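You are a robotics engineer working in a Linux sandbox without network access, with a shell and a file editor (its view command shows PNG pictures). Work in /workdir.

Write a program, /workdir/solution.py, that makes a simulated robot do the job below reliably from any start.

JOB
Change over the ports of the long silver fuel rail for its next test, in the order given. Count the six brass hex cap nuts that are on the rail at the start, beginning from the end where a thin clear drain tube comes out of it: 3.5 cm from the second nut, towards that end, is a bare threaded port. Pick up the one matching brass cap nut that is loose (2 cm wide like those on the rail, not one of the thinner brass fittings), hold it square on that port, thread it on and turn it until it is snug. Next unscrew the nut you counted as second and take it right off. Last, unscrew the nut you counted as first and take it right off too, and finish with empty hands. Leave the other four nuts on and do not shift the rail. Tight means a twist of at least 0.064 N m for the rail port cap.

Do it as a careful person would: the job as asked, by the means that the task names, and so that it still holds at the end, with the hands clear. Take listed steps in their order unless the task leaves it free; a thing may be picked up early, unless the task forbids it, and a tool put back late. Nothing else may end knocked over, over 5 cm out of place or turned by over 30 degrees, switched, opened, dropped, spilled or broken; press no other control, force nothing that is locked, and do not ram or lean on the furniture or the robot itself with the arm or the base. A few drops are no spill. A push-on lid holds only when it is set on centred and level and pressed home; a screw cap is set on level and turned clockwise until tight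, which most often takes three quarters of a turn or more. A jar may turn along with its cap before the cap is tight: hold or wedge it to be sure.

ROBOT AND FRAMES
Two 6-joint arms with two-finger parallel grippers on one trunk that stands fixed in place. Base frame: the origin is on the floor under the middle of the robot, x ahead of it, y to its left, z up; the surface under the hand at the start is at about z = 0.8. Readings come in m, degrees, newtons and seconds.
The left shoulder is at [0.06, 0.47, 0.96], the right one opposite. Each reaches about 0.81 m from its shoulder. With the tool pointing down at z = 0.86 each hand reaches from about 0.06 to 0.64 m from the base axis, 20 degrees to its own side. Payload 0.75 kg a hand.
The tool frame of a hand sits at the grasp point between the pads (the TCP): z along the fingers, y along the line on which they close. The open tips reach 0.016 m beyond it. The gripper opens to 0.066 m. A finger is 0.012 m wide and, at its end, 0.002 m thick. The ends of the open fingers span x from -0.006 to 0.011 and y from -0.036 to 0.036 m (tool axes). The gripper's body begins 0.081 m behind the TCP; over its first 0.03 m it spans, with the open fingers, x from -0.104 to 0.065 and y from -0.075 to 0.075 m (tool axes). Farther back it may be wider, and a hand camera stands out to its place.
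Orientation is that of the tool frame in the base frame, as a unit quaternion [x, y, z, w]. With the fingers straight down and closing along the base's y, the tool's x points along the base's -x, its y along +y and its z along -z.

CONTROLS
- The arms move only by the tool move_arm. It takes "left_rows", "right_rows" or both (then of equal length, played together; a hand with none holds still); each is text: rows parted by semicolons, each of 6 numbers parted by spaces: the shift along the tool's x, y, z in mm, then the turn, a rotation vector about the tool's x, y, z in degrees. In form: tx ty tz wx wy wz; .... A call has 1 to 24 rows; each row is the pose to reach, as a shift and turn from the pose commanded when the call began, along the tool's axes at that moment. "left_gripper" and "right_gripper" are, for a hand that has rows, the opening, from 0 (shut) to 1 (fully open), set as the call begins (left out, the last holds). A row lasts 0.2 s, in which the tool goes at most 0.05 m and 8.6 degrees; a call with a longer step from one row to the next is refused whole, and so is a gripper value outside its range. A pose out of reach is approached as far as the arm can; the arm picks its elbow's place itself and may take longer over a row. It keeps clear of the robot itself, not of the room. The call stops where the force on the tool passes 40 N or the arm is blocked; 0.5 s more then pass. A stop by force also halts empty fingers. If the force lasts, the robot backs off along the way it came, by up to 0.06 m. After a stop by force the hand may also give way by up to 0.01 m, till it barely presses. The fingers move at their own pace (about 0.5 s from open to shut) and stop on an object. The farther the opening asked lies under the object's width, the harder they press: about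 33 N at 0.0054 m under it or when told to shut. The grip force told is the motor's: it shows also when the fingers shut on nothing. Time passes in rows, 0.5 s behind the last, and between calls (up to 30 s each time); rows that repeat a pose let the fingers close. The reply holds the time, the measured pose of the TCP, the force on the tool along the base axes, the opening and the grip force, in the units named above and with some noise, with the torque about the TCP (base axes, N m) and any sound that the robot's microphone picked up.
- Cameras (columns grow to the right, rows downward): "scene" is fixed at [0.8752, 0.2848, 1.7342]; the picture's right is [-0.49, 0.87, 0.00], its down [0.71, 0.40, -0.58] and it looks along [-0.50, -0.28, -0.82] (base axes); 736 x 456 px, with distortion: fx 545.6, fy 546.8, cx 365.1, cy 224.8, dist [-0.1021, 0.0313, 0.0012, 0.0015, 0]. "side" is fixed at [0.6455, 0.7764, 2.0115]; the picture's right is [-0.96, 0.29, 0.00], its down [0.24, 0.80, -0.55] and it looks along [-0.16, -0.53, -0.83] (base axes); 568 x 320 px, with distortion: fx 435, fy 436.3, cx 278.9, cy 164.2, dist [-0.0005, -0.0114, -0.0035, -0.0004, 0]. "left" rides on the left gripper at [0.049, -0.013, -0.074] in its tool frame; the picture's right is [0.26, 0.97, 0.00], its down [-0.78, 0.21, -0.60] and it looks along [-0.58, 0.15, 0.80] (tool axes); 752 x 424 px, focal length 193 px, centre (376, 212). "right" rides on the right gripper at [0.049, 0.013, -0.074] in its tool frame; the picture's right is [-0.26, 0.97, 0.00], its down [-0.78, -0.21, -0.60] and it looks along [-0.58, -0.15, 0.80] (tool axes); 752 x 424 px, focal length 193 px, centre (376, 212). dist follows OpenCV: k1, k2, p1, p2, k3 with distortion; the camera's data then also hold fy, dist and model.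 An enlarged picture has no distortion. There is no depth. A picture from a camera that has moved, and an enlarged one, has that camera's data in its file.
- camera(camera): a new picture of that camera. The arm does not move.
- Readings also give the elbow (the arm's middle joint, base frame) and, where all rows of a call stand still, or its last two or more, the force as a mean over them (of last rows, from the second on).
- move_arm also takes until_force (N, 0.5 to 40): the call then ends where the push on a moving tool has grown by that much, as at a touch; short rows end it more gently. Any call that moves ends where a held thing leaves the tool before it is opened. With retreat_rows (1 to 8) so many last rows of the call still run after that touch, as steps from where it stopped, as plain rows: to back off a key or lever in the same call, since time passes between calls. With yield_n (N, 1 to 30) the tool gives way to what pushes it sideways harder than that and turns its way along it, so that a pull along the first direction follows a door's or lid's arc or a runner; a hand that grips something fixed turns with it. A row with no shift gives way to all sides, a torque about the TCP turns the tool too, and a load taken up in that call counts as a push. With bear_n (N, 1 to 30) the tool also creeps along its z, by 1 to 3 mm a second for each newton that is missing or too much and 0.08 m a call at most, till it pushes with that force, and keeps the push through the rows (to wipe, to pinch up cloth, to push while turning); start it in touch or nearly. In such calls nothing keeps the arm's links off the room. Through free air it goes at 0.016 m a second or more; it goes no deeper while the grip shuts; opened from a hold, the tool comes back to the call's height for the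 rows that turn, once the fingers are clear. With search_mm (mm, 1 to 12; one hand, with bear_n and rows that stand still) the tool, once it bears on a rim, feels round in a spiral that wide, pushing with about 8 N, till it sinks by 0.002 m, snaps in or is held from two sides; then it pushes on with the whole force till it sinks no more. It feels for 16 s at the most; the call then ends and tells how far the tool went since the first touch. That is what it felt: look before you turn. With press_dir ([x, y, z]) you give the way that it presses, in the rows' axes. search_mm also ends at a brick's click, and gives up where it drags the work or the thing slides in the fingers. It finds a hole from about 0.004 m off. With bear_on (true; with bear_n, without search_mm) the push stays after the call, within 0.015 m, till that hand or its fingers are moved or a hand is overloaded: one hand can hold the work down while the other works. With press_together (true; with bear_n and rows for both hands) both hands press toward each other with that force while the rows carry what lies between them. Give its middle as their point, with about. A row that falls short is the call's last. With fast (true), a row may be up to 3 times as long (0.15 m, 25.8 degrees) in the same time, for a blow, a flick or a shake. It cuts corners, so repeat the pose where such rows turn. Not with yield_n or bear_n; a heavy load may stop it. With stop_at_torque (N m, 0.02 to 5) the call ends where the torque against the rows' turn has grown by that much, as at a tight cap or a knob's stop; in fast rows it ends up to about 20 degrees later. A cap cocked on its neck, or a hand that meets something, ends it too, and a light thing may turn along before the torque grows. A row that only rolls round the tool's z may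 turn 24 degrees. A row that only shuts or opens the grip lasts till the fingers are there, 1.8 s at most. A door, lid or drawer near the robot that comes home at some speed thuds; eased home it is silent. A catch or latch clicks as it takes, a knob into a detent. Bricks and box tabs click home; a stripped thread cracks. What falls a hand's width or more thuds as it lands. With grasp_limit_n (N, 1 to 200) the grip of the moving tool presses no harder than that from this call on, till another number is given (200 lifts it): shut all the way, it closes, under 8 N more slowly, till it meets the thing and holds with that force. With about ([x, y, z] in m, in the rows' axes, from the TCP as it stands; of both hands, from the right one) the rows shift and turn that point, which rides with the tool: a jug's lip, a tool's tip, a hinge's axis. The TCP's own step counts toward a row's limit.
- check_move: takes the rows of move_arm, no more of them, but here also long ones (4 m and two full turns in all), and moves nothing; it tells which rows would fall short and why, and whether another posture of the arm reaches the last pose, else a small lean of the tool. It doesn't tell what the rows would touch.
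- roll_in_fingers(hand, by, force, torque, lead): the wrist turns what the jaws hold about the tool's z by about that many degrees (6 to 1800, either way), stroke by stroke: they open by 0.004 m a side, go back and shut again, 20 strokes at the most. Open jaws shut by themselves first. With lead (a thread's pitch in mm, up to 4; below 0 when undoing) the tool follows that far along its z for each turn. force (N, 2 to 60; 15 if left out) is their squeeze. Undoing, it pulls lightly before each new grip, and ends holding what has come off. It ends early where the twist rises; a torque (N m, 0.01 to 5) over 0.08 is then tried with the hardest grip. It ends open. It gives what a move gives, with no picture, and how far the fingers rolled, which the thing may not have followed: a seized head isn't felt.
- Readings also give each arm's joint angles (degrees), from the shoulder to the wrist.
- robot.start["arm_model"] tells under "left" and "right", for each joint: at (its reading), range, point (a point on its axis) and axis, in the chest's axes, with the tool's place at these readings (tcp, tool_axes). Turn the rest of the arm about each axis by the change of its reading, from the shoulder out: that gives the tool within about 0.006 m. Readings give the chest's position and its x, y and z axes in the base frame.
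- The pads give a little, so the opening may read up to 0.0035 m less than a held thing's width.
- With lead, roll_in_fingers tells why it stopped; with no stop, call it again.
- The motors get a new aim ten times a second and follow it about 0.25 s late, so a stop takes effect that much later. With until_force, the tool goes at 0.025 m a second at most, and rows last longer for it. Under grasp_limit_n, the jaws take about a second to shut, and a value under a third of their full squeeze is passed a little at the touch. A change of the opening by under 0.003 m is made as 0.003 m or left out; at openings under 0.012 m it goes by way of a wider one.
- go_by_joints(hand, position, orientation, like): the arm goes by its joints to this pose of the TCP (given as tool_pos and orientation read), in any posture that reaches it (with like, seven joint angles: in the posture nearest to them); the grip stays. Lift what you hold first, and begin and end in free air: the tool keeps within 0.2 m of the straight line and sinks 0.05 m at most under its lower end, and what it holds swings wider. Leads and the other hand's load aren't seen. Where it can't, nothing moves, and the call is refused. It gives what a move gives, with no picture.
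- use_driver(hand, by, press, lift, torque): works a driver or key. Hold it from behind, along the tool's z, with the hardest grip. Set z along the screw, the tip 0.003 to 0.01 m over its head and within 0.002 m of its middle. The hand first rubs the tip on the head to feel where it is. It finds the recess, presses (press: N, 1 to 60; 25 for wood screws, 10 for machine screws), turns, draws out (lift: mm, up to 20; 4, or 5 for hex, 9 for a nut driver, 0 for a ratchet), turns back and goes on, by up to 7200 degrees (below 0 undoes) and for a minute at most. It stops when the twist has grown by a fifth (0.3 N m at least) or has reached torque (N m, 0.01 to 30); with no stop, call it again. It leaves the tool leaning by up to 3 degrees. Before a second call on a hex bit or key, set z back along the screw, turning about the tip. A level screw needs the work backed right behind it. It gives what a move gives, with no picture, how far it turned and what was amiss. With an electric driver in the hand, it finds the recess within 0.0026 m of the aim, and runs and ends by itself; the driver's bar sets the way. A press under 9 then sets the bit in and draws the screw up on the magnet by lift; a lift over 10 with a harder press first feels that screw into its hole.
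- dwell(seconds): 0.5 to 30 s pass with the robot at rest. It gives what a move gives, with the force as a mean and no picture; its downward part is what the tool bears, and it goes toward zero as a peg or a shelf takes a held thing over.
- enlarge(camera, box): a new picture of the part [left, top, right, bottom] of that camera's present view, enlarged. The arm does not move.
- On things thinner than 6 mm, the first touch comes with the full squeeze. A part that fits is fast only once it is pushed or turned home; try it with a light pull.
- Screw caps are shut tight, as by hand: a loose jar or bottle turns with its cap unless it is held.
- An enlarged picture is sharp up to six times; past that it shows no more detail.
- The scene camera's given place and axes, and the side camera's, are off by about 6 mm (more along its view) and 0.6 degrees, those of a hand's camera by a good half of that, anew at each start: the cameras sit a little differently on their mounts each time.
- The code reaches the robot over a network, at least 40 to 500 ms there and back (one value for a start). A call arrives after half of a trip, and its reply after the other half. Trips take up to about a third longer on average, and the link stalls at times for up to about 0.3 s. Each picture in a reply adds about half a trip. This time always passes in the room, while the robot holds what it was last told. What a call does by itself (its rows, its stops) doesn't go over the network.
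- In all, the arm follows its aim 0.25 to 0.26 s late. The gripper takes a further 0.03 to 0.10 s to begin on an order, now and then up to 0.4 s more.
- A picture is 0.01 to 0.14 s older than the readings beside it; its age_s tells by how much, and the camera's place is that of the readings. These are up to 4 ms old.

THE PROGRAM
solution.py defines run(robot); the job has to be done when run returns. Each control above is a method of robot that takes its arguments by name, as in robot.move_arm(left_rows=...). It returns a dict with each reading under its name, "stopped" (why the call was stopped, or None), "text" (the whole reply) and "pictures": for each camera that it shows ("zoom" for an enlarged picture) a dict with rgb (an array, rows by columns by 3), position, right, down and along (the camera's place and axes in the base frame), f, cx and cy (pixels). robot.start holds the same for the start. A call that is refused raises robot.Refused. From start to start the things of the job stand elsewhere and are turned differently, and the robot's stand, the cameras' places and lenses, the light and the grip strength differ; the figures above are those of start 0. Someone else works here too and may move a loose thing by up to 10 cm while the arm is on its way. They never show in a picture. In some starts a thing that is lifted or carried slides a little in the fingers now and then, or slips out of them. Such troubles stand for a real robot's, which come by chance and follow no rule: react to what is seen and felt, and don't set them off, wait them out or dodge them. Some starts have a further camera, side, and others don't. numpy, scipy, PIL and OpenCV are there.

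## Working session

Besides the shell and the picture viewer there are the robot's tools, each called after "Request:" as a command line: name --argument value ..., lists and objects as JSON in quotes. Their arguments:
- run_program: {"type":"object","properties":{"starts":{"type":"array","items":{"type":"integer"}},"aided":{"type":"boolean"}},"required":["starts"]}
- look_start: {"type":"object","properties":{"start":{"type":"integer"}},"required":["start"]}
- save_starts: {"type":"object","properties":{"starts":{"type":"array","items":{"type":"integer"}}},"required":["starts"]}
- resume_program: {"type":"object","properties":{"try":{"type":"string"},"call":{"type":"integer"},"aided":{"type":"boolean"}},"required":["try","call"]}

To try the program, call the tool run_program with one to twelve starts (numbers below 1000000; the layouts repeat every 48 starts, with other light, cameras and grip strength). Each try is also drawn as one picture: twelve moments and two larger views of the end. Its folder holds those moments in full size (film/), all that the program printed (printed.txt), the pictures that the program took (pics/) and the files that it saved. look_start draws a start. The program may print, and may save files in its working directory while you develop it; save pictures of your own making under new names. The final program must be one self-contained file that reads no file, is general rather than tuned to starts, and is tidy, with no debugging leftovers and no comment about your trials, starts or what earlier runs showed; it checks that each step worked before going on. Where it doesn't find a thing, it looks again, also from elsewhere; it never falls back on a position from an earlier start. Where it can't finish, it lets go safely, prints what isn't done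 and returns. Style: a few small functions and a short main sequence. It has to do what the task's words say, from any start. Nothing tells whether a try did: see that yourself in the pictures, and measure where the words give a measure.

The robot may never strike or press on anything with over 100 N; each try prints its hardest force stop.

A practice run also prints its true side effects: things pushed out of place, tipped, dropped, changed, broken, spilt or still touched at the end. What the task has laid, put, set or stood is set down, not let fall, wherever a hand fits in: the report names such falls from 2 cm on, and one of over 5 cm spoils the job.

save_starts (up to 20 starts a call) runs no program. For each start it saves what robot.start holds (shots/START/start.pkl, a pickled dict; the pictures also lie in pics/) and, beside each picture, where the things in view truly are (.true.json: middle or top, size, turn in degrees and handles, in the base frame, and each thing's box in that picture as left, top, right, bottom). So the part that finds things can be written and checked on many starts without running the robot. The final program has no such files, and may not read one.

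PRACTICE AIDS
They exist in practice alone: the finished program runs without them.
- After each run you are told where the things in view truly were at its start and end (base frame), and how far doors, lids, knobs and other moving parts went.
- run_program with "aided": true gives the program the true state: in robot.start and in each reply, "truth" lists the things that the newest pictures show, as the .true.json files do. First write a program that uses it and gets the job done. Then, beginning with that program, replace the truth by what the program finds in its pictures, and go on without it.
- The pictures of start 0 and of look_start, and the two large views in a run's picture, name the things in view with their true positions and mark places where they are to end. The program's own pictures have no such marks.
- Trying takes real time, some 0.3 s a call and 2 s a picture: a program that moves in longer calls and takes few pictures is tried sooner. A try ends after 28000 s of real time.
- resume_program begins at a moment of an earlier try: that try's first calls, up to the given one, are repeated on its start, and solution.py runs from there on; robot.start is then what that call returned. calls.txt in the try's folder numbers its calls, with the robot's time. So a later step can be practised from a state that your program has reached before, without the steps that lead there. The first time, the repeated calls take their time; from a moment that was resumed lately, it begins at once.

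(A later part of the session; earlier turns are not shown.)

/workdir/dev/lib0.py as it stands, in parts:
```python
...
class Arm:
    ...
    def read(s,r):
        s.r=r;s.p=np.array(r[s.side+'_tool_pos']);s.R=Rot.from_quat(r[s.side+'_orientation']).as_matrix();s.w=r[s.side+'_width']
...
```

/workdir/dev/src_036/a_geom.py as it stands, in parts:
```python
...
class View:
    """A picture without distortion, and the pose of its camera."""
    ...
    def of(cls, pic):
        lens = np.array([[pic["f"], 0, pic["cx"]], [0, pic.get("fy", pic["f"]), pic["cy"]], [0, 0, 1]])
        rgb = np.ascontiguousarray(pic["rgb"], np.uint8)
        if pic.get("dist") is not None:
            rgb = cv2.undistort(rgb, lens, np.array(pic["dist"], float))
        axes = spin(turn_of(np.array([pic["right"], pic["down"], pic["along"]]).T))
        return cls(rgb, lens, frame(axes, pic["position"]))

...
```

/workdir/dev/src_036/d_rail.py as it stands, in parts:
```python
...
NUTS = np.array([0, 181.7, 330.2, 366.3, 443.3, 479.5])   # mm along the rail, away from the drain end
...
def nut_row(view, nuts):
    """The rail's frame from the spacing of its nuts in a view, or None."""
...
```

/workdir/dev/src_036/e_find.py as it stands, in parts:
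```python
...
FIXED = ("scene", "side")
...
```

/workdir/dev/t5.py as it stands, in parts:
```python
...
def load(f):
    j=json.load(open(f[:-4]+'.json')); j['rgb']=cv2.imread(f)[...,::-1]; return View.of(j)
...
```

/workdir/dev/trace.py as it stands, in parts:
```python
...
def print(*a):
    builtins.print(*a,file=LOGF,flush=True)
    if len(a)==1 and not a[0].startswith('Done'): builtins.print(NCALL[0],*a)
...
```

```bash
cd /workdir; cat > dev/screen.py <<'E'
import pickle,glob,sys
exec(''.join(open(f).read() for f in sorted(glob.glob('src/[a-f]_*.py'))))
R={};miss=[]
for d in glob.glob('shots/*'):
    s=int(d[6:])
    if s<int(sys.argv[1]): continue
    st=pickle.load(open(d+'/start.pkl','rb'));P=st['pictures'];r={}
    for k in('left','right','scene'):
        im=np.asarray(P[k]['rgb']);g=im.mean(2).astype(np.float32)
        r['sat_'+k]=(im.min(2)>250).mean();r['dark_'+k]=-np.percentile(g,92)
        br=im[(g>np.percentile(g,80))&(im.max(2)<250)].astype(float)
        c=np.median(br,0) if len(br) else np.ones(3)
        r['warm_'+k]=c[0]/c[2];r['cold_'+k]=c[2]/c[0]
        r['noise_'+k]=np.median(np.abs(g-cv2.GaussianBlur(g,(0,0),1.2)))
        a=np.abs(cv2.GaussianBlur(g,(0,0),.6)-cv2.GaussianBlur(g,(0,0),1.2));b=np.abs(cv2.GaussianBlur(g,(0,0),2)-cv2.GaussianBlur(g,(0,0),4))
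        r['blur_'+k]=-np.percentile(a,99)/np.percentile(b,99)
    R[s]=r
    ok=[k for k in FIXED if k in P and nut_row(View.of(P[k]),NUTS) is not None]
    if not ok: miss.append((s,'side' in P))
print(len(R),'rail not in start pics',sorted(miss))
for key in sorted(r):
    print(key,'median %.2f'%np.median([x[key] for x in R.values()]),' '.join('%d:%.2f'%(s,R[s][key]) for s in sorted(R,key=lambda s:-R[s][key])[:4]))
E
python3 dev/screen.py 192
```

```text
100 rail not in start pics []
blur_left median -0.74 262:-0.43 272:-0.45 296:-0.48 315:-0.49
blur_right median -0.71 244:-0.44 255:-0.45 272:-0.46 313:-0.46
blur_scene median -0.68 219:-0.55 265:-0.55 292:-0.57 257:-0.58
cold_left median 0.96 312:1.23 292:1.15 261:1.10 301:1.07
cold_right median 0.96 312:1.08 265:1.08 215:1.06 220:1.05
cold_scene median 0.96 210:1.08 266:1.07 257:1.07 207:1.06
dark_left median -218.67 307:-174.67 212:-182.00 300:-188.00 246:-189.67
dark_right median -221.50 251:-191.00 300:-191.00 211:-192.00 201:-192.67
dark_scene median -222.83 259:-184.33 225:-197.33 202:-198.67 201:-199.00
noise_left median 0.91 207:1.73 274:1.62 194:1.59 216:1.59
noise_right median 0.87 218:1.72 250:1.66 260:1.61 202:1.56
noise_scene median 1.01 299:1.77 310:1.74 243:1.68 227:1.63
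sat_left median 0.00 221:0.08 292:0.06 309:0.06 193:0.05
sat_right median 0.00 226:0.17 266:0.08 249:0.07 194:0.07
sat_scene median 0.00 308:0.11 290:0.09 204:0.09 209:0.08
warm_left median 1.04 218:1.22 194:1.17 213:1.16 313:1.16
warm_right median 1.04 314:1.20 197:1.18 246:1.16 260:1.16
warm_scene median 1.04 262:1.24 217:1.20 296:1.19 247:1.19
```

```bash
cd /workdir; md5sum solution.py; cat src/[a-f]_*.py | md5sum
```

```text
8d920de922f5d51563b573237c3dbca0  solution.py
8d920de922f5d51563b573237c3dbca0  -
```

Request:
run_program --starts '[262,272,244,255,312,292,226,218,314,307,296,308]'

```text
start 262: the program ran to its end; ended at 551 s after 385 calls; force stops 0; side effects: none; picture: runs/042_start262/film.png
truly, at the start (base frame, m): fuel rail assembly middle [0.526, 0.084, 0.844], turned 180.0 degrees; rail port cap middle [0.446, -0.129, 0.879], turned 180.0 degrees; rail port cap middle [0.443, 0.201, 0.879], turned 180.0 degrees; rail port cap middle [0.442, 0.238, 0.879], turned 180.0 degrees; rail port cap middle [0.444, 0.053, 0.879], turned 180.0 degrees; rail drain tube middle [0.275, -0.237, 0.833]; rail port cap middle [0.441, 0.315, 0.879], turned 180.0 degrees; rail port cap middle [0.35, 0.0, 0.811], turned -90.0 degrees; holder drain tube middle [0.503, 0.117, 0.845]; rail port cap middle [0.441, 0.351, 0.879], turned 180.0 degrees
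truly, at the end (base frame, m): fuel rail assembly middle [0.526, 0.084, 0.844], turned 180.0 degrees; rail port cap middle [0.441, 0.351, 0.879], turned 180.0 degrees; rail port cap middle [0.441, 0.315, 0.879], turned 180.0 degrees; rail port cap middle [0.442, 0.238, 0.879], turned 180.0 degrees; rail drain tube middle [0.275, -0.237, 0.833]; rail port cap middle [0.443, 0.201, 0.879], turned 180.0 degrees; socket latch button middle [0.65, -0.515, 0.883], slid to -0.0 (shut 0.0, open 0.004); rail port cap middle [0.522, -0.204, 0.811], turned -147.0 degrees; crocodile clip middle [0.685, 0.527, 0.804], turned -90.0 degrees; clip jaw lever middle [0.685, 0.54, 0.804], turned to -0.0 degrees (shut 0.0, open 26.0); holder drain tube middle [0.503, 0.117, 0.845]; two-clip lead middle [0.705, 0.427, 0.802]; two-clip lead middle [0.711, 0.425, 0.803]; clip jaw lever middle [0.72, 0.546, 0.804], turned to -0.0 degrees (shut 0.0, open 26.0)
truly, parts that move: clip jaw lever turns from 0 (shut) to 26 (open) degrees: -0 at the start, -0 to -0 on the way, -0 at the end; clip jaw lever turns from 0 (shut) to 26 (open) degrees: -0 at the start, -0 to -0 on the way, -0 at the end; socket latch button slides from 0 (shut) to 4 (open) mm: -0 at the start, -0 to -0 on the way, -0 at the end; clip jaw lever turns from 0 (shut) to 26 (open) degrees: -0 at the start, -0 to -0 on the way, -0 at the end
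The cap nut came tight after 736 degrees.
Done: cap the bare port tightly.
Done: take off the second nut.
Done: take off the first nut.
Done: empty the hands.

start 272: the program ran to its end; ended at 480 s after 328 calls; force stops 0; side effects: none; picture: runs/042_start272/film.png
truly, at the start (base frame, m): fuel rail assembly middle [0.536, 0.13, 0.844], turned 179.0 degrees; rail port cap middle [0.453, -0.082, 0.879], turned 179.0 degrees; rail port cap middle [0.454, 0.1, 0.879], turned 179.0 degrees; rail port cap middle [0.454, 0.249, 0.879], turned 179.0 degrees; rail port cap middle [0.35, 0.0, 0.811], turned -90.0 degrees; rail port cap middle [0.454, 0.285, 0.879], turned 179.0 degrees; rail drain tube middle [0.294, -0.205, 0.814]; holder drain tube middle [0.514, 0.163, 0.845]; rail port cap middle [0.454, 0.362, 0.879], turned 179.0 degrees; rail port cap middle [0.454, 0.398, 0.879], turned 179.0 degrees
truly, at the end (base frame, m): fuel rail assembly middle [0.536, 0.13, 0.844], turned 179.0 degrees; rail port cap middle [0.454, 0.398, 0.879], turned 179.0 degrees; rail port cap middle [0.454, 0.362, 0.879], turned 179.0 degrees; rail port cap middle [0.454, 0.285, 0.879], turned 179.0 degrees; rail port cap middle [0.454, 0.248, 0.879], turned 179.0 degrees; socket latch button middle [0.65, -0.515, 0.883], slid to -0.0 (shut 0.0, open 0.004); rail drain tube middle [0.294, -0.205, 0.814]; holder drain tube middle [0.514, 0.163, 0.845]; rail port cap middle [0.536, -0.174, 0.811], turned -148.0 degrees; crocodile clip middle [0.685, 0.527, 0.804], turned -90.0 degrees; clip jaw lever middle [0.685, 0.54, 0.804], turned to -0.0 degrees (shut 0.0, open 26.0); two-clip lead middle [0.705, 0.427, 0.802]; two-clip lead middle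 [0.711, 0.425, 0.803]; rail port cap middle [0.454, 0.066, 0.879], turned -105.0 degrees; clip jaw lever middle [0.72, 0.546, 0.804], turned to -0.0 degrees (shut 0.0, open 26.0)
truly, parts that move: clip jaw lever turns from 0 (shut) to 26 (open) degrees: -0 at the start, -0 to -0 on the way, -0 at the end; clip jaw lever turns from 0 (shut) to 26 (open) degrees: -0 at the start, -0 to -0 on the way, -0 at the end; socket latch button slides from 0 (shut) to 4 (open) mm: -0 at the start, -0 to -0 on the way, -0 at the end; test key slides from 0 (shut) to 2 (open) mm: -0 at the start, -0 to -0 on the way, -0 at the end; clip jaw lever turns from 0 (shut) to 26 (open) degrees: -0 at the start, -0 to -0 on the way, -0 at the end; power key slides from 0 (shut) to 2 (open) mm: -0 at the start, -0 to -0 on the way, -0 at the end; ohm key slides from 0 (shut) to 2 (open) mm: -0 at the start, -0 to -0 on the way, -0 at the end
The cap nut came tight after 736 degrees.
Done: cap the bare port tightly.
Done: take off the second nut.
Done: take off the first nut.
Done: empty the hands.

start 244: the program ran to its end; ended at 612 s after 345 calls; force stops 0; side effects: none; picture: runs/042_start244/film.png
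truly, at the start (base frame, m): fuel rail assembly middle [0.522, 0.086, 0.844], turned 179.0 degrees; rail port cap middle [0.437, -0.125, 0.879], turned 179.0 degrees; rail port cap middle [0.441, 0.205, 0.879], turned 179.0 degrees; rail port cap middle [0.439, 0.057, 0.879], turned 179.0 degrees; rail port cap middle [0.442, 0.242, 0.879], turned 179.0 degrees; rail drain tube middle [0.263, -0.218, 0.835]; holder drain tube middle [0.5, 0.119, 0.845]; rail port cap middle [0.35, 0.0, 0.811], turned -90.0 degrees; rail port cap middle [0.443, 0.318, 0.879], turned 179.0 degrees; rail port cap middle [0.443, 0.355, 0.879], turned 179.0 degrees
truly, at the end (base frame, m): fuel rail assembly middle [0.522, 0.086, 0.844], turned 179.0 degrees; rail port cap middle [0.443, 0.355, 0.879], turned 179.0 degrees; rail port cap middle [0.443, 0.318, 0.879], turned 179.0 degrees; rail port cap middle [0.442, 0.241, 0.879], turned 179.0 degrees; rail port cap middle [0.441, 0.205, 0.879], turned 179.0 degrees; rail drain tube middle [0.263, -0.218, 0.835]; rail port cap middle [0.566, 0.349, 0.811], turned -97.0 degrees; socket latch button middle [0.65, -0.515, 0.883], slid to -0.0 (shut 0.0, open 0.004); rail port cap middle [0.536, -0.219, 0.811], turned -150.0 degrees; test key middle [0.658, -0.639, 0.863], slid to -0.0 (shut 0.0, open 0.002); crocodile clip middle [0.685, 0.527, 0.804], turned -90.0 degrees; clip jaw lever middle [0.685, 0.54, 0.804], turned to -0.0 degrees (shut 0.0, open 26.0); power key middle [0.658, -0.694, 0.863], slid to -0.0 (shut 0.0, open 0.002); holder drain tube middle [0.5, 0.119, 0.845]; two-clip lead middle [0.705, 0.427, 0.802]; two-clip lead middle [0.711, 0.425, 0.803]
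truly, parts that move: clip jaw lever turns from 0 (shut) to 26 (open) degrees: -0 at the start, -0 to -0 on the way, -0 at the end; clip jaw lever turns from 0 (shut) to 26 (open) degrees: -0 at the start, -0 to -0 on the way, -0 at the end; socket latch button slides from 0 (shut) to 4 (open) mm: -0 at the start, -0 to -0 on the way, -0 at the end; test key slides from 0 (shut) to 2 (open) mm: -0 at the start, -0 to -0 on the way, -0 at the end; power key slides from 0 (shut) to 2 (open) mm: -0 at the start, -0 to -0 on the way, -0 at the end; ohm key slides from 0 (shut) to 2 (open) mm: -0 at the start, -0 to -0 on the way, -0 at the end; clip jaw lever turns from 0 (shut) to 26 (open) degrees: -0 at the start, -0 to -0 on the way, -0 at the end
The cap nut came tight after 720 degrees.
Done: cap the bare port tightly.
Done: take off the second nut.
Done: take off the first nut.
Done: empty the hands.

start 255: the program ran to its end; ended at 489 s after 333 calls; force stops 0; side effects: none; picture: runs/042_start255/film.png
truly, at the start (base frame, m): fuel rail assembly middle [0.45, 0.045, 0.844], turned -179.0 degrees; rail port cap middle [0.374, -0.169, 0.879], turned -179.0 degrees; rail port cap middle [0.369, 0.012, 0.879], turned -179.0 degrees; rail port cap middle [0.364, 0.161, 0.879], turned -179.0 degrees; rail port cap middle [0.363, 0.197, 0.879], turned -179.0 degrees; rail port cap middle [0.3, 0.0, 0.811], turned -90.0 degrees; rail port cap middle [0.361, 0.274, 0.879], turned -179.0 degrees; rail drain tube middle [0.205, -0.282, 0.841]; holder drain tube middle [0.427, 0.077, 0.845]; rail port cap middle [0.359, 0.31, 0.879], turned -179.0 degrees; drilled centring ring middle [0.689, -0.095, 0.807], turned -90.0 degrees
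truly, at the end (base frame, m): fuel rail assembly middle [0.45, 0.045, 0.844], turned -179.0 degrees; rail port cap middle [0.359, 0.31, 0.879], turned -179.0 degrees; rail port cap middle [0.361, 0.274, 0.879], turned -179.0 degrees; socket latch button middle [0.6, -0.515, 0.883], slid to -0.0 (shut 0.0, open 0.004); rail drain tube middle [0.205, -0.282, 0.841]; rail port cap middle [0.363, 0.197, 0.879], turned -179.0 degrees; rail port cap middle [0.456, -0.245, 0.811], turned -155.0 degrees; rail port cap middle [0.364, 0.161, 0.879], turned -179.0 degrees; rail port cap middle [0.489, 0.23, 0.811], turned -116.0 degrees; crocodile clip middle [0.635, 0.527, 0.804], turned -90.0 degrees; clip jaw lever middle [0.635, 0.54, 0.804], turned to -0.0 degrees (shut 0.0, open 26.0); two-clip lead middle [0.655, 0.427, 0.802]; two-clip lead middle [0.661, 0.425, 0.803]; clip jaw lever middle [0.67, 0.546, 0.804], turned to -0.0 degrees (shut 0.0, open 26.0); crocodile clip middle [0.676, 0.537, 0.804], turned -90.0 degrees; two-clip lead housing middle [0.651, 0.316, 0.808], turned -179.0 degrees
truly, parts that move: clip jaw lever turns from 0 (shut) to 26 (open) degrees: -0 at the start, -0 to -0 on the way, -0 at the end; clip jaw lever turns from 0 (shut) to 26 (open) degrees: -0 at the start, -0 to -0 on the way, -0 at the end; socket latch button slides from 0 (shut) to 4 (open) mm: -0 at the start, -0 to -0 on the way, -0 at the end; test key slides from 0 (shut) to 2 (open) mm: -0 at the start, -0 to -0 on the way, -0 at the end; clip jaw lever turns from 0 (shut) to 26 (open) degrees: -0 at the start, -0 to -0 on the way, -0 at the end
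The cap nut came tight after 735 degrees.
Done: cap the bare port tightly.
Done: take off the second nut.
Done: take off the first nut.
Done: empty the hands.

start 312: the program ran to its end; ended at 488 s after 349 calls; force stops 0; side effects: none; picture: runs/042_start312/film.png
truly, at the start (base frame, m): fuel rail assembly middle [0.515, 0.059, 0.844], turned -178.0 degrees; rail port cap middle [0.428, 0.174, 0.879], turned -178.0 degrees; rail port cap middle [0.427, 0.21, 0.879], turned -178.0 degrees; rail port cap middle [0.434, 0.026, 0.879], turned -178.0 degrees; rail port cap middle [0.424, 0.287, 0.879], turned -178.0 degrees; holder drain tube middle [0.491, 0.091, 0.845]; rail port cap middle [0.35, 0.0, 0.811], turned -90.0 degrees; rail port cap middle [0.423, 0.323, 0.879], turned -178.0 degrees; rail port cap middle [0.441, -0.156, 0.879], turned -178.0 degrees; rail drain tube middle [0.272, -0.259, 0.834]
truly, at the end (base frame, m): fuel rail assembly middle [0.515, 0.059, 0.844], turned -178.0 degrees; rail port cap middle [0.423, 0.323, 0.879], turned -178.0 degrees; rail port cap middle [0.424, 0.287, 0.879], turned -178.0 degrees; rail drain tube middle [0.272, -0.259, 0.834]; rail port cap middle [0.427, 0.21, 0.879], turned -178.0 degrees; socket latch button middle [0.65, -0.515, 0.883], slid to -0.0 (shut 0.0, open 0.004); rail port cap middle [0.428, 0.174, 0.879], turned -178.0 degrees; test key middle [0.658, -0.639, 0.863], slid to -0.0 (shut 0.0, open 0.002); rail port cap middle [0.57, 0.235, 0.811], turned -107.0 degrees; rail port cap middle [0.553, -0.208, 0.811], turned -151.0 degrees; crocodile clip middle [0.685, 0.527, 0.804], turned -90.0 degrees; clip jaw lever middle [0.685, 0.54, 0.804], turned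 to -0.0 degrees (shut 0.0, open 26.0); power key middle [0.658, -0.694, 0.863], slid to -0.0 (shut 0.0, open 0.002); two-clip lead middle [0.705, 0.427, 0.802]; two-clip lead middle [0.711, 0.425, 0.803]; ohm key middle [0.707, -0.668, 0.863], slid to -0.0 (shut 0.0, open 0.002)
truly, parts that move: clip jaw lever turns from 0 (shut) to 26 (open) degrees: -0 at the start, -0 to -0 on the way, -0 at the end; clip jaw lever turns from 0 (shut) to 26 (open) degrees: -0 at the start, -0 to -0 on the way, -0 at the end; socket latch button slides from 0 (shut) to 4 (open) mm: -0 at the start, -0 to -0 on the way, -0 at the end; test key slides from 0 (shut) to 2 (open) mm: -0 at the start, -0 to -0 on the way, -0 at the end; power key slides from 0 (shut) to 2 (open) mm: -0 at the start, -0 to -0 on the way, -0 at the end; ohm key slides from 0 (shut) to 2 (open) mm: -0 at the start, -0 to -0 on the way, -0 at the end; clip jaw lever turns from 0 (shut) to 26 (open) degrees: -0 at the start, -0 to -0 on the way, -0 at the end
The cap nut came tight after 718 degrees.
Done: cap the bare port tightly.
Done: take off the second nut.
Done: take off the first nut.
Done: empty the hands.

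start 292: the program ran to its end; ended at 511 s after 349 calls; force stops 0; side effects: none; picture: runs/042_start292/film.png
truly, at the start (base frame, m): fuel rail assembly middle [0.522, 0.086, 0.844], turned 179.0 degrees; rail port cap middle [0.439, 0.057, 0.879], turned 179.0 degrees; rail port cap middle [0.437, -0.125, 0.879], turned 179.0 degrees; rail port cap middle [0.441, 0.205, 0.879], turned 179.0 degrees; rail drain tube middle [0.263, -0.218, 0.835]; rail port cap middle [0.35, 0.0, 0.811], turned -90.0 degrees; rail port cap middle [0.442, 0.242, 0.879], turned 179.0 degrees; holder drain tube middle [0.5, 0.119, 0.845]; rail port cap middle [0.443, 0.318, 0.879], turned 179.0 degrees; rail port cap middle [0.443, 0.355, 0.879], turned 179.0 degrees
truly, at the end (base frame, m): fuel rail assembly middle [0.522, 0.086, 0.844], turned 179.0 degrees; rail port cap middle [0.443, 0.355, 0.879], turned 179.0 degrees; rail port cap middle [0.443, 0.318, 0.879], turned 179.0 degrees; rail port cap middle [0.442, 0.242, 0.879], turned 179.0 degrees; rail port cap middle [0.441, 0.205, 0.879], turned 179.0 degrees; rail drain tube middle [0.263, -0.218, 0.835]; socket latch button middle [0.65, -0.515, 0.883], slid to -0.0 (shut 0.0, open 0.004); rail port cap middle [0.518, -0.206, 0.811], turned -148.0 degrees; test key middle [0.658, -0.639, 0.863], slid to -0.0 (shut 0.0, open 0.002); crocodile clip middle [0.685, 0.527, 0.804], turned -90.0 degrees; clip jaw lever middle [0.685, 0.54, 0.804], turned to -0.0 degrees (shut 0.0, open 26.0); power key middle [0.658, -0.694, 0.863], slid to -0.0 (shut 0.0, open 0.002); holder drain tube middle [0.5, 0.119, 0.845]; two-clip lead middle [0.705, 0.427, 0.802]; two-clip lead middle [0.711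, 0.425, 0.803]; ohm key middle [0.707, -0.668, 0.863], slid to -0.0 (shut 0.0, open 0.002)
truly, parts that move: clip jaw lever turns from 0 (shut) to 26 (open) degrees: -0 at the start, -0 to -0 on the way, -0 at the end; clip jaw lever turns from 0 (shut) to 26 (open) degrees: -0 at the start, -0 to -0 on the way, -0 at the end; socket latch button slides from 0 (shut) to 4 (open) mm: -0 at the start, -0 to -0 on the way, -0 at the end; test key slides from 0 (shut) to 2 (open) mm: -0 at the start, -0 to -0 on the way, -0 at the end; power key slides from 0 (shut) to 2 (open) mm: -0 at the start, -0 to -0 on the way, -0 at the end; clip jaw lever turns from 0 (shut) to 26 (open) degrees: -0 at the start, -0 to -0 on the way, -0 at the end; ohm key slides from 0 (shut) to 2 (open) mm: -0 at the start, -0 to -0 on the way, -0 at the end
The cap nut came tight after 736 degrees.
Done: cap the bare port tightly.
Done: take off the second nut.
Done: take off the first nut.
Done: empty the hands.

start 226: the program ran to its end; ended at 704 s after 463 calls; force stops 0; side effects: none; picture: runs/042_start226/film.png
truly, at the start (base frame, m): fuel rail assembly middle [0.465, 0.017, 0.844], turned 1.0 degrees; rail port cap middle [0.3, -0.05, 0.811], turned -90.0 degrees; holder drain tube middle [0.489, -0.015, 0.845]; rail port cap middle [0.552, -0.098, 0.879], turned 1.0 degrees; rail port cap middle [0.546, 0.05, 0.879], turned 1.0 degrees; rail port cap middle [0.553, -0.134, 0.879], turned 1.0 degrees; rail port cap middle [0.539, 0.232, 0.879], turned 1.0 degrees; rail port cap middle [0.556, -0.211, 0.879], turned 1.0 degrees; rail port cap middle [0.557, -0.248, 0.879], turned 1.0 degrees
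truly, at the end (base frame, m): fuel rail assembly middle [0.465, 0.017, 0.844], turned 1.0 degrees; rail port cap middle [0.476, 0.469, 0.811], turned 60.0 degrees; socket latch button middle [0.6, -0.565, 0.883], slid to -0.0 (shut 0.0, open 0.004); rail port cap middle [0.557, -0.248, 0.879], turned 2.0 degrees; rail port cap middle [0.556, -0.211, 0.879], turned 2.0 degrees; crocodile clip middle [0.635, 0.477, 0.804], turned -90.0 degrees; clip jaw lever middle [0.635, 0.49, 0.804], turned to -0.0 degrees (shut 0.0, open 26.0); rail port cap middle [0.325, 0.171, 0.811], turned 4.0 degrees; two-clip lead middle [0.655, 0.377, 0.802]; clip jaw lever middle [0.67, 0.496, 0.804], turned to -0.0 degrees (shut 0.0, open 26.0); two-clip lead middle [0.661, 0.375, 0.803]; crocodile clip middle [0.676, 0.487, 0.804], turned -90.0 degrees; A15 big round plug middle [0.694, 0.464, 0.809], turned 5.0 degrees; rail port cap middle [0.553, -0.134, 0.879], turned 1.0 degrees; A15 unit injector lead middle [0.695, 0.371, 0.804]; two-clip lead housing middle [0.651, 0.266, 0.808], turned -179.0 degrees
truly, parts that move: clip jaw lever turns from 0 (shut) to 26 (open) degrees: -0 at the start, -0 to -0 on the way, -0 at the end; clip jaw lever turns from 0 (shut) to 26 (open) degrees: -0 at the start, -0 to -0 on the way, -0 at the end; socket latch button slides from 0 (shut) to 4 (open) mm: -0 at the start, -0 to -0 on the way, -0 at the end; test key slides from 0 (shut) to 2 (open) mm: -0 at the start, -0 to -0 on the way, -0 at the end; power key slides from 0 (shut) to 2 (open) mm: -0 at the start, -0 to -0 on the way, -0 at the end; clip jaw lever turns from 0 (shut) to 26 (open) degrees: -0 at the start, -0 to -0 on the way, -0 at the end; ohm key slides from 0 (shut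) to 2 (open) mm: -0 at the start, -0 to -0 on the way, -0 at the end
The cap nut came tight after 734 degrees.
Done: cap the bare port tightly.
Done: take off the second nut.
Done: take off the first nut.
Done: empty the hands.

start 218: the program ran to its end; ended at 484 s after 313 calls; force stops 0; side effects: none; picture: runs/042_start218/film.png
truly, at the start (base frame, m): fuel rail assembly middle [0.459, 0.192, 0.844], turned 178.0 degrees; rail port cap middle [0.373, -0.019, 0.879], turned 178.0 degrees; rail port cap middle [0.38, 0.425, 0.879], turned 178.0 degrees; rail port cap middle [0.379, 0.348, 0.879], turned 178.0 degrees; rail port cap middle [0.381, 0.461, 0.879], turned 178.0 degrees; rail port cap middle [0.379, 0.312, 0.879], turned 178.0 degrees; rail port cap middle [0.3, 0.05, 0.811], turned -90.0 degrees; rail drain tube middle [0.2, -0.129, 0.842]; rail port cap middle [0.376, 0.163, 0.879], turned 178.0 degrees; holder drain tube middle [0.437, 0.225, 0.845]; two-clip lead housing middle [0.651, 0.366, 0.808], turned -179.0 degrees; two-clip lead middle [0.655, 0.477, 0.802]; two-clip lead middle [0.661, 0.475, 0.803]; A15 lead housing middle [0.688, 0.372, 0.808], turned -180.0 degrees; crocodile clip middle [0.635, 0.577, 0.804], turned -90.0 degrees; A15 unit injector lead middle [0.695, 0.471, 0.804]
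truly, at the end (base frame, m): fuel rail assembly middle [0.459, 0.192, 0.844], turned 178.0 degrees; rail port cap middle [0.381, 0.461, 0.879], turned 178.0 degrees; rail port cap middle [0.38, 0.425, 0.879], turned 178.0 degrees; rail port cap middle [0.379, 0.348, 0.879], turned 178.0 degrees; rail port cap middle [0.379, 0.312, 0.879], turned 178.0 degrees; socket latch button middle [0.6, -0.465, 0.883], slid to -0.0 (shut 0.0, open 0.004); holder drain tube middle [0.437, 0.225, 0.845]; test key middle [0.608, -0.589, 0.863], slid to -0.0 (shut 0.0, open 0.002); rail port cap middle [0.565, 0.364, 0.811], turned -96.0 degrees; rail port cap middle [0.376, 0.129, 0.879], turned -90.0 degrees; crocodile clip middle [0.635, 0.577, 0.804], turned -90.0 degrees; two-clip lead middle [0.655, 0.477, 0.802]; clip jaw lever middle [0.635, 0.59, 0.804], turned to -0.0 degrees (shut 0.0, open 26.0); two-clip lead middle [0.661, 0.475, 0.803]; two-clip lead housing middle [0.651, 0.366, 0.808], turned -179.0 degrees; clip jaw lever middle [0.67, 0.596, 0.804], turned to -0.0 degrees (shut 0.0, open 26.0)
truly, parts that move: clip jaw lever turns from 0 (shut) to 26 (open) degrees: -0 at the start, -0 to -0 on the way, -0 at the end; clip jaw lever turns from 0 (shut) to 26 (open) degrees: -0 at the start, -0 to -0 on the way, -0 at the end; socket latch button slides from 0 (shut) to 4 (open) mm: -0 at the start, -0 to -0 on the way, -0 at the end; test key slides from 0 (shut) to 2 (open) mm: -0 at the start, -0 to -0 on the way, -0 at the end; power key slides from 0 (shut) to 2 (open) mm: -0 at the start, -0 to -0 on the way, -0 at the end; clip jaw lever turns from 0 (shut) to 26 (open) degrees: -0 at the start, -0 to -0 on the way, -0 at the end
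The cap nut came tight after 720 degrees.
Done: cap the bare port tightly.
Done: take off the second nut.
Done: take off the first nut.
Done: empty the hands.

start 314: the program ran to its end; ended at 485 s after 344 calls; force stops 0; side effects: none; picture: runs/042_start314/film.png
truly, at the start (base frame, m): fuel rail assembly middle [0.459, 0.192, 0.844], turned 178.0 degrees; rail port cap middle [0.373, -0.018, 0.879], turned 178.0 degrees; rail port cap middle [0.378, 0.312, 0.879], turned 178.0 degrees; rail port cap middle [0.376, 0.163, 0.879], turned 178.0 degrees; rail port cap middle [0.379, 0.348, 0.879], turned 178.0 degrees; holder drain tube middle [0.437, 0.226, 0.845]; rail drain tube middle [0.2, -0.129, 0.842]; rail port cap middle [0.3, 0.05, 0.811], turned -90.0 degrees; rail port cap middle [0.38, 0.425, 0.879], turned 178.0 degrees; rail port cap middle [0.381, 0.461, 0.879], turned 178.0 degrees; drilled centring ring middle [0.689, -0.045, 0.807], turned -90.0 degrees; two-clip lead housing middle [0.651, 0.366, 0.808], turned -179.0 degrees; large centring ring middle [0.683, 0.068, 0.807], turned -90.0 degrees; small centring ring middle [0.684, 0.171, 0.807], turned -90.0 degrees
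truly, at the end (base frame, m): fuel rail assembly middle [0.459, 0.192, 0.844], turned 178.0 degrees; rail port cap middle [0.381, 0.461, 0.879], turned 178.0 degrees; rail port cap middle [0.38, 0.425, 0.879], turned 178.0 degrees; rail port cap middle [0.379, 0.348, 0.879], turned 178.0 degrees; rail port cap middle [0.378, 0.312, 0.879], turned 178.0 degrees; socket latch button middle [0.6, -0.465, 0.883], slid to -0.0 (shut 0.0, open 0.004); holder drain tube middle [0.437, 0.226, 0.845]; test key middle [0.608, -0.589, 0.863], slid to -0.0 (shut 0.0, open 0.002); rail port cap middle [0.296, 0.216, 0.811], turned -133.0 degrees; rail port cap middle [0.376, 0.129, 0.879], turned -90.0 degrees; crocodile clip middle [0.635, 0.577, 0.804], turned -90.0 degrees; two-clip lead middle [0.654, 0.477, 0.802]; clip jaw lever middle [0.635, 0.59, 0.804], turned to -0.0 degrees (shut 0.0, open 26.0); two-clip lead middle [0.661, 0.475, 0.803]; two-clip lead housing middle [0.651, 0.366, 0.808], turned -179.0 degrees; clip jaw lever middle [0.67, 0.596, 0.804], turned to -0.0 degrees (shut 0.0, open 26.0)
truly, parts that move: clip jaw lever turns from 0 (shut) to 26 (open) degrees: -0 at the start, -0 to -0 on the way, -0 at the end; socket latch button slides from 0 (shut) to 4 (open) mm: -0 at the start, -0 to -0 on the way, -0 at the end; test key slides from 0 (shut) to 2 (open) mm: -0 at the start, -0 to -0 on the way, -0 at the end; ohm key slides from 0 (shut) to 2 (open) mm: -0 at the start, -0 to -0 on the way, -0 at the end; clip jaw lever turns from 0 (shut) to 26 (open) degrees: -0 at the start, -0 to -0 on the way, -0 at the end; clip jaw lever turns from 0 (shut) to 26 (open) degrees: -0 at the start, -0 to -0 on the way, -0 at the end; power key slides from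 0 (shut) to 2 (open) mm: -0 at the start, -0 to -0 on the way, -0 at the end
The cap nut came tight after 720 degrees.
Done: cap the bare port tightly.
Done: take off the second nut.
Done: take off the first nut.
Done: empty the hands.

start 307: the program ran to its end; ended at 647 s after 550 calls; force stops 0; side effects: none; picture: runs/042_start307/film.png
truly, at the start (base frame, m): fuel rail assembly middle [0.523, -0.013, 0.844], turned -4.0 degrees; rail port cap middle [0.35, -0.1, 0.811], turned -90.0 degrees; holder drain tube middle [0.543, -0.047, 0.845]; rail port cap middle [0.596, -0.172, 0.879], turned -4.0 degrees; rail port cap middle [0.598, -0.136, 0.879], turned -4.0 degrees; rail port cap middle [0.591, -0.249, 0.879], turned -4.0 degrees; rail port cap middle [0.589, -0.285, 0.879], turned -4.0 degrees; rail port cap middle [0.618, 0.193, 0.879], turned -4.0 degrees; rail port cap middle [0.607, 0.012, 0.879], turned -4.0 degrees
truly, at the end (base frame, m): fuel rail assembly middle [0.523, -0.013, 0.844], turned -4.0 degrees; rail port cap middle [0.589, -0.285, 0.879], turned -4.0 degrees; rail port cap middle [0.591, -0.249, 0.879], turned -4.0 degrees; socket latch button middle [0.65, -0.615, 0.883], slid to -0.0 (shut 0.0, open 0.004); rail port cap middle [0.384, -0.16, 0.811], turned 96.0 degrees; clip jaw lever middle [0.685, 0.44, 0.804], turned to -0.0 degrees (shut 0.0, open 26.0); crocodile clip middle [0.685, 0.427, 0.804], turned -90.0 degrees; rail port cap middle [0.476, 0.152, 0.811], turned -37.0 degrees; rail port cap middle [0.596, -0.172, 0.879], turned -4.0 degrees; clip jaw lever middle [0.72, 0.446, 0.804], turned to -0.0 degrees (shut 0.0, open 26.0); crocodile clip middle [0.726, 0.437, 0.804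], turned -90.0 degrees; rail port cap middle [0.598, -0.136, 0.879], turned -4.0 degrees; two-clip lead middle [0.704, 0.327, 0.802]; test key middle [0.658, -0.739, 0.863], slid to -0.0 (shut 0.0, open 0.002)
truly, parts that move: clip jaw lever turns from 0 (shut) to 26 (open) degrees: -0 at the start, -0 to -0 on the way, -0 at the end; clip jaw lever turns from 0 (shut) to 26 (open) degrees: -0 at the start, -0 to -0 on the way, -0 at the end; socket latch button slides from 0 (shut) to 4 (open) mm: -0 at the start, -0 to -0 on the way, -0 at the end; test key slides from 0 (shut) to 2 (open) mm: -0 at the start, -0 to -0 on the way, -0 at the end
The cap nut came tight after 721 degrees.
Done: cap the bare port tightly.
Done: take off the second nut.
Done: take off the first nut.
Done: empty the hands.

start 296: the program ran to its end; ended at 553 s after 423 calls; force stops 0; side effects: none; picture: runs/042_start296/film.png
truly, at the start (base frame, m): fuel rail assembly middle [0.47, -0.021, 0.844], turned 2.0 degrees; rail port cap middle [0.3, -0.15, 0.811], turned -90.0 degrees; holder drain tube middle [0.494, -0.053, 0.845]; rail port cap middle [0.558, -0.136, 0.879], turned 2.0 degrees; rail port cap middle [0.559, -0.172, 0.879], turned 2.0 degrees; rail port cap middle [0.551, 0.013, 0.879], turned 2.0 degrees; rail port cap middle [0.563, -0.249, 0.879], turned 2.0 degrees; rail port cap middle [0.565, -0.285, 0.879], turned 2.0 degrees; rail port cap middle [0.543, 0.194, 0.879], turned 2.0 degrees; large centring ring middle [0.683, -0.132, 0.807], turned -90.0 degrees; small centring ring middle [0.684, -0.029, 0.807], turned -90.0 degrees; drilled centring ring middle [0.689, -0.245, 0.807], turned -90.0 degrees
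truly, at the end (base frame, m): fuel rail assembly middle [0.47, -0.021, 0.844], turned 2.0 degrees; rail port cap middle [0.43, 0.27, 0.811], turned 27.0 degrees; rail port cap middle [0.565, -0.285, 0.879], turned 2.0 degrees; rail port cap middle [0.563, -0.249, 0.879], turned 2.0 degrees; socket latch button middle [0.6, -0.665, 0.883], slid to -0.0 (shut 0.0, open 0.004); clip jaw lever middle [0.635, 0.39, 0.804], turned to -0.0 degrees (shut 0.0, open 26.0); crocodile clip middle [0.635, 0.377, 0.804], turned -90.0 degrees; rail port cap middle [0.559, -0.172, 0.879], turned 2.0 degrees; clip jaw lever middle [0.67, 0.396, 0.804], turned to -0.0 degrees (shut 0.0, open 26.0); crocodile clip middle [0.676, 0.387, 0.804], turned -90.0 degrees; rail port cap middle [0.359, 0.122, 0.811], turned 3.0 degrees; wiring loom middle [0.701, 0.605, 0.818], turned -90.0 degrees; rail port cap middle [0.558, -0.136, 0.879], turned 2.0 degrees; A15 big round plug middle [0.694, 0.364, 0.809], turned 5.0 degrees; two-clip lead middle [0.655, 0.277, 0.802]; two-clip lead middle [0.661, 0.275, 0.803]
truly, parts that move: clip jaw lever turns from 0 (shut) to 26 (open) degrees: -0 at the start, -0 to -0 on the way, -0 at the end; clip jaw lever turns from 0 (shut) to 26 (open) degrees: -0 at the start, -0 to -0 on the way, -0 at the end; socket latch button slides from 0 (shut) to 4 (open) mm: -0 at the start, -0 to -0 on the way, -0 at the end; test key slides from 0 (shut) to 2 (open) mm: -0 at the start, -0 to -0 on the way, -0 at the end; clip jaw lever turns from 0 (shut) to 26 (open) degrees: -0 at the start, -0 to -0 on the way, -0 at the end
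The cap nut came tight after 736 degrees.
Done: cap the bare port tightly.
Done: take off the second nut.
Done: take off the first nut.
Done: empty the hands.

start 308: the program ran to its end; ended at 731 s after 510 calls; force stops 0; side effects: none; picture: runs/042_start308/film.png
truly, at the start (base frame, m): fuel rail assembly middle [0.503, 0.125, 0.844], turned 180.0 degrees; rail port cap middle [0.422, -0.087, 0.879], turned 180.0 degrees; rail port cap middle [0.35, -0.05, 0.811], turned -90.0 degrees; rail port cap middle [0.421, 0.094, 0.879], turned 180.0 degrees; rail drain tube middle [0.25, -0.189, 0.837]; rail port cap middle [0.42, 0.243, 0.879], turned 180.0 degrees; rail port cap middle [0.42, 0.279, 0.879], turned 180.0 degrees; holder drain tube middle [0.48, 0.158, 0.845]; rail port cap middle [0.419, 0.356, 0.879], turned 180.0 degrees; rail port cap middle [0.419, 0.392, 0.879], turned 180.0 degrees
truly, at the end (base frame, m): fuel rail assembly middle [0.503, 0.125, 0.844], turned 180.0 degrees; rail port cap middle [0.419, 0.392, 0.879], turned 180.0 degrees; rail port cap middle [0.419, 0.356, 0.879], turned 180.0 degrees; rail port cap middle [0.42, 0.279, 0.879], turned 180.0 degrees; rail port cap middle [0.42, 0.243, 0.879], turned 180.0 degrees; rail port cap middle [0.52, 0.286, 0.811], turned -73.0 degrees; socket latch button middle [0.65, -0.565, 0.883], slid to -0.0 (shut 0.0, open 0.004); rail drain tube middle [0.25, -0.189, 0.837]; holder drain tube middle [0.48, 0.158, 0.845]; rail port cap middle [0.52, -0.172, 0.811], turned -150.0 degrees; crocodile clip middle [0.685, 0.477, 0.804], turned -90.0 degrees; clip jaw lever middle [0.685, 0.49, 0.804], turned to -0.0 degrees (shut 0.0, open 26.0); two-clip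 lead middle [0.704, 0.377, 0.802]; clip jaw lever middle [0.72, 0.496, 0.804], turned to -0.0 degrees (shut 0.0, open 26.0); two-clip lead middle [0.711, 0.375, 0.803]; crocodile clip middle [0.726, 0.487, 0.804], turned -90.0 degrees
truly, parts that move: clip jaw lever turns from 0 (shut) to 26 (open) degrees: -0 at the start, -0 to -0 on the way, -0 at the end; clip jaw lever turns from 0 (shut) to 26 (open) degrees: -0 at the start, -0 to -0 on the way, -0 at the end; socket latch button slides from 0 (shut) to 4 (open) mm: -0 at the start, -0 to -0 on the way, -0 at the end; test key slides from 0 (shut) to 2 (open) mm: -0 at the start, -0 to -0 on the way, -0 at the end; clip jaw lever turns from 0 (shut) to 26 (open) degrees: -0 at the start, -0 to -0 on the way, -0 at the end
cap_port: the nut slipped out of the fingers
The cap nut came tight after 720 degrees.
Done: cap the bare port tightly.
Done: take off the second nut.
Done: take off the first nut.
Done: empty the hands.
```

```bash
cd /workdir; ls runs/042_start308/pics | grep png | sed 's/.png//;s/_zoom/z/' | head -110 | tr '\n' ' '; cat > dev/pm.py <<'E'
import cv2,numpy as np,glob,sys
d,a,b=sys.argv[1],int(sys.argv[2]),int(sys.argv[3]);n=int(sys.argv[4]) if len(sys.argv)>4 else 20
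fs=[f for f in sorted(glob.glob(f'runs/{d}/pics/*.png')) if a<=int(f.split('/')[-1].split('_')[0])<=b]
if len(fs)>n: fs=[fs[int(i)] for i in np.linspace(0,len(fs)-1,n)]
T=[]
for f in fs:
    t=cv2.resize(cv2.imread(f),(376,212),interpolation=cv2.INTER_AREA);cv2.putText(t,f.split('/')[-1],(4,204),0,.5,(0,0,255));T.append(t)
while len(T)%4: T.append(T[0]*0)
cv2.imwrite('dev/m.png',np.vstack([np.hstack(T[i:i+4]) for i in range(0,len(T),4)]))
E
python3 dev/pm.py 042_start308 16 230 24
```

```text
000_left 000_right 000_scene 000_side 003z 007z 008_scene 011z 012z 013z 015z 017_scene 018z 020z 021z 026z 027z 030z 032z 034z 037z 039z 043z 052z 053z 054z 055z 058_scene 059z 060z 061z 062_side 063z 064z 065z 067z 068z 072_left 073z 074z 075z 076z 078z 079z 080z 081z 085_left 086z 087z 088z 089z 091z 092z 093z 094z 098_left 099z 100z 101z 102z 103z 105z 106z 107z 111_left 112z 113z 114z 115z 116z 117z 121_left 122z 123z 124z 129_right 130z 131z 133z 134z 135z 136z 137z 141_right 142z 143z 144z 145z 146z 147z 148z 150z 153_right 154z 155z 156z 157z 159z 160z 161z 162z 165_right 166z 167z 169z 170z 171z 172z 175_right 177z 
```

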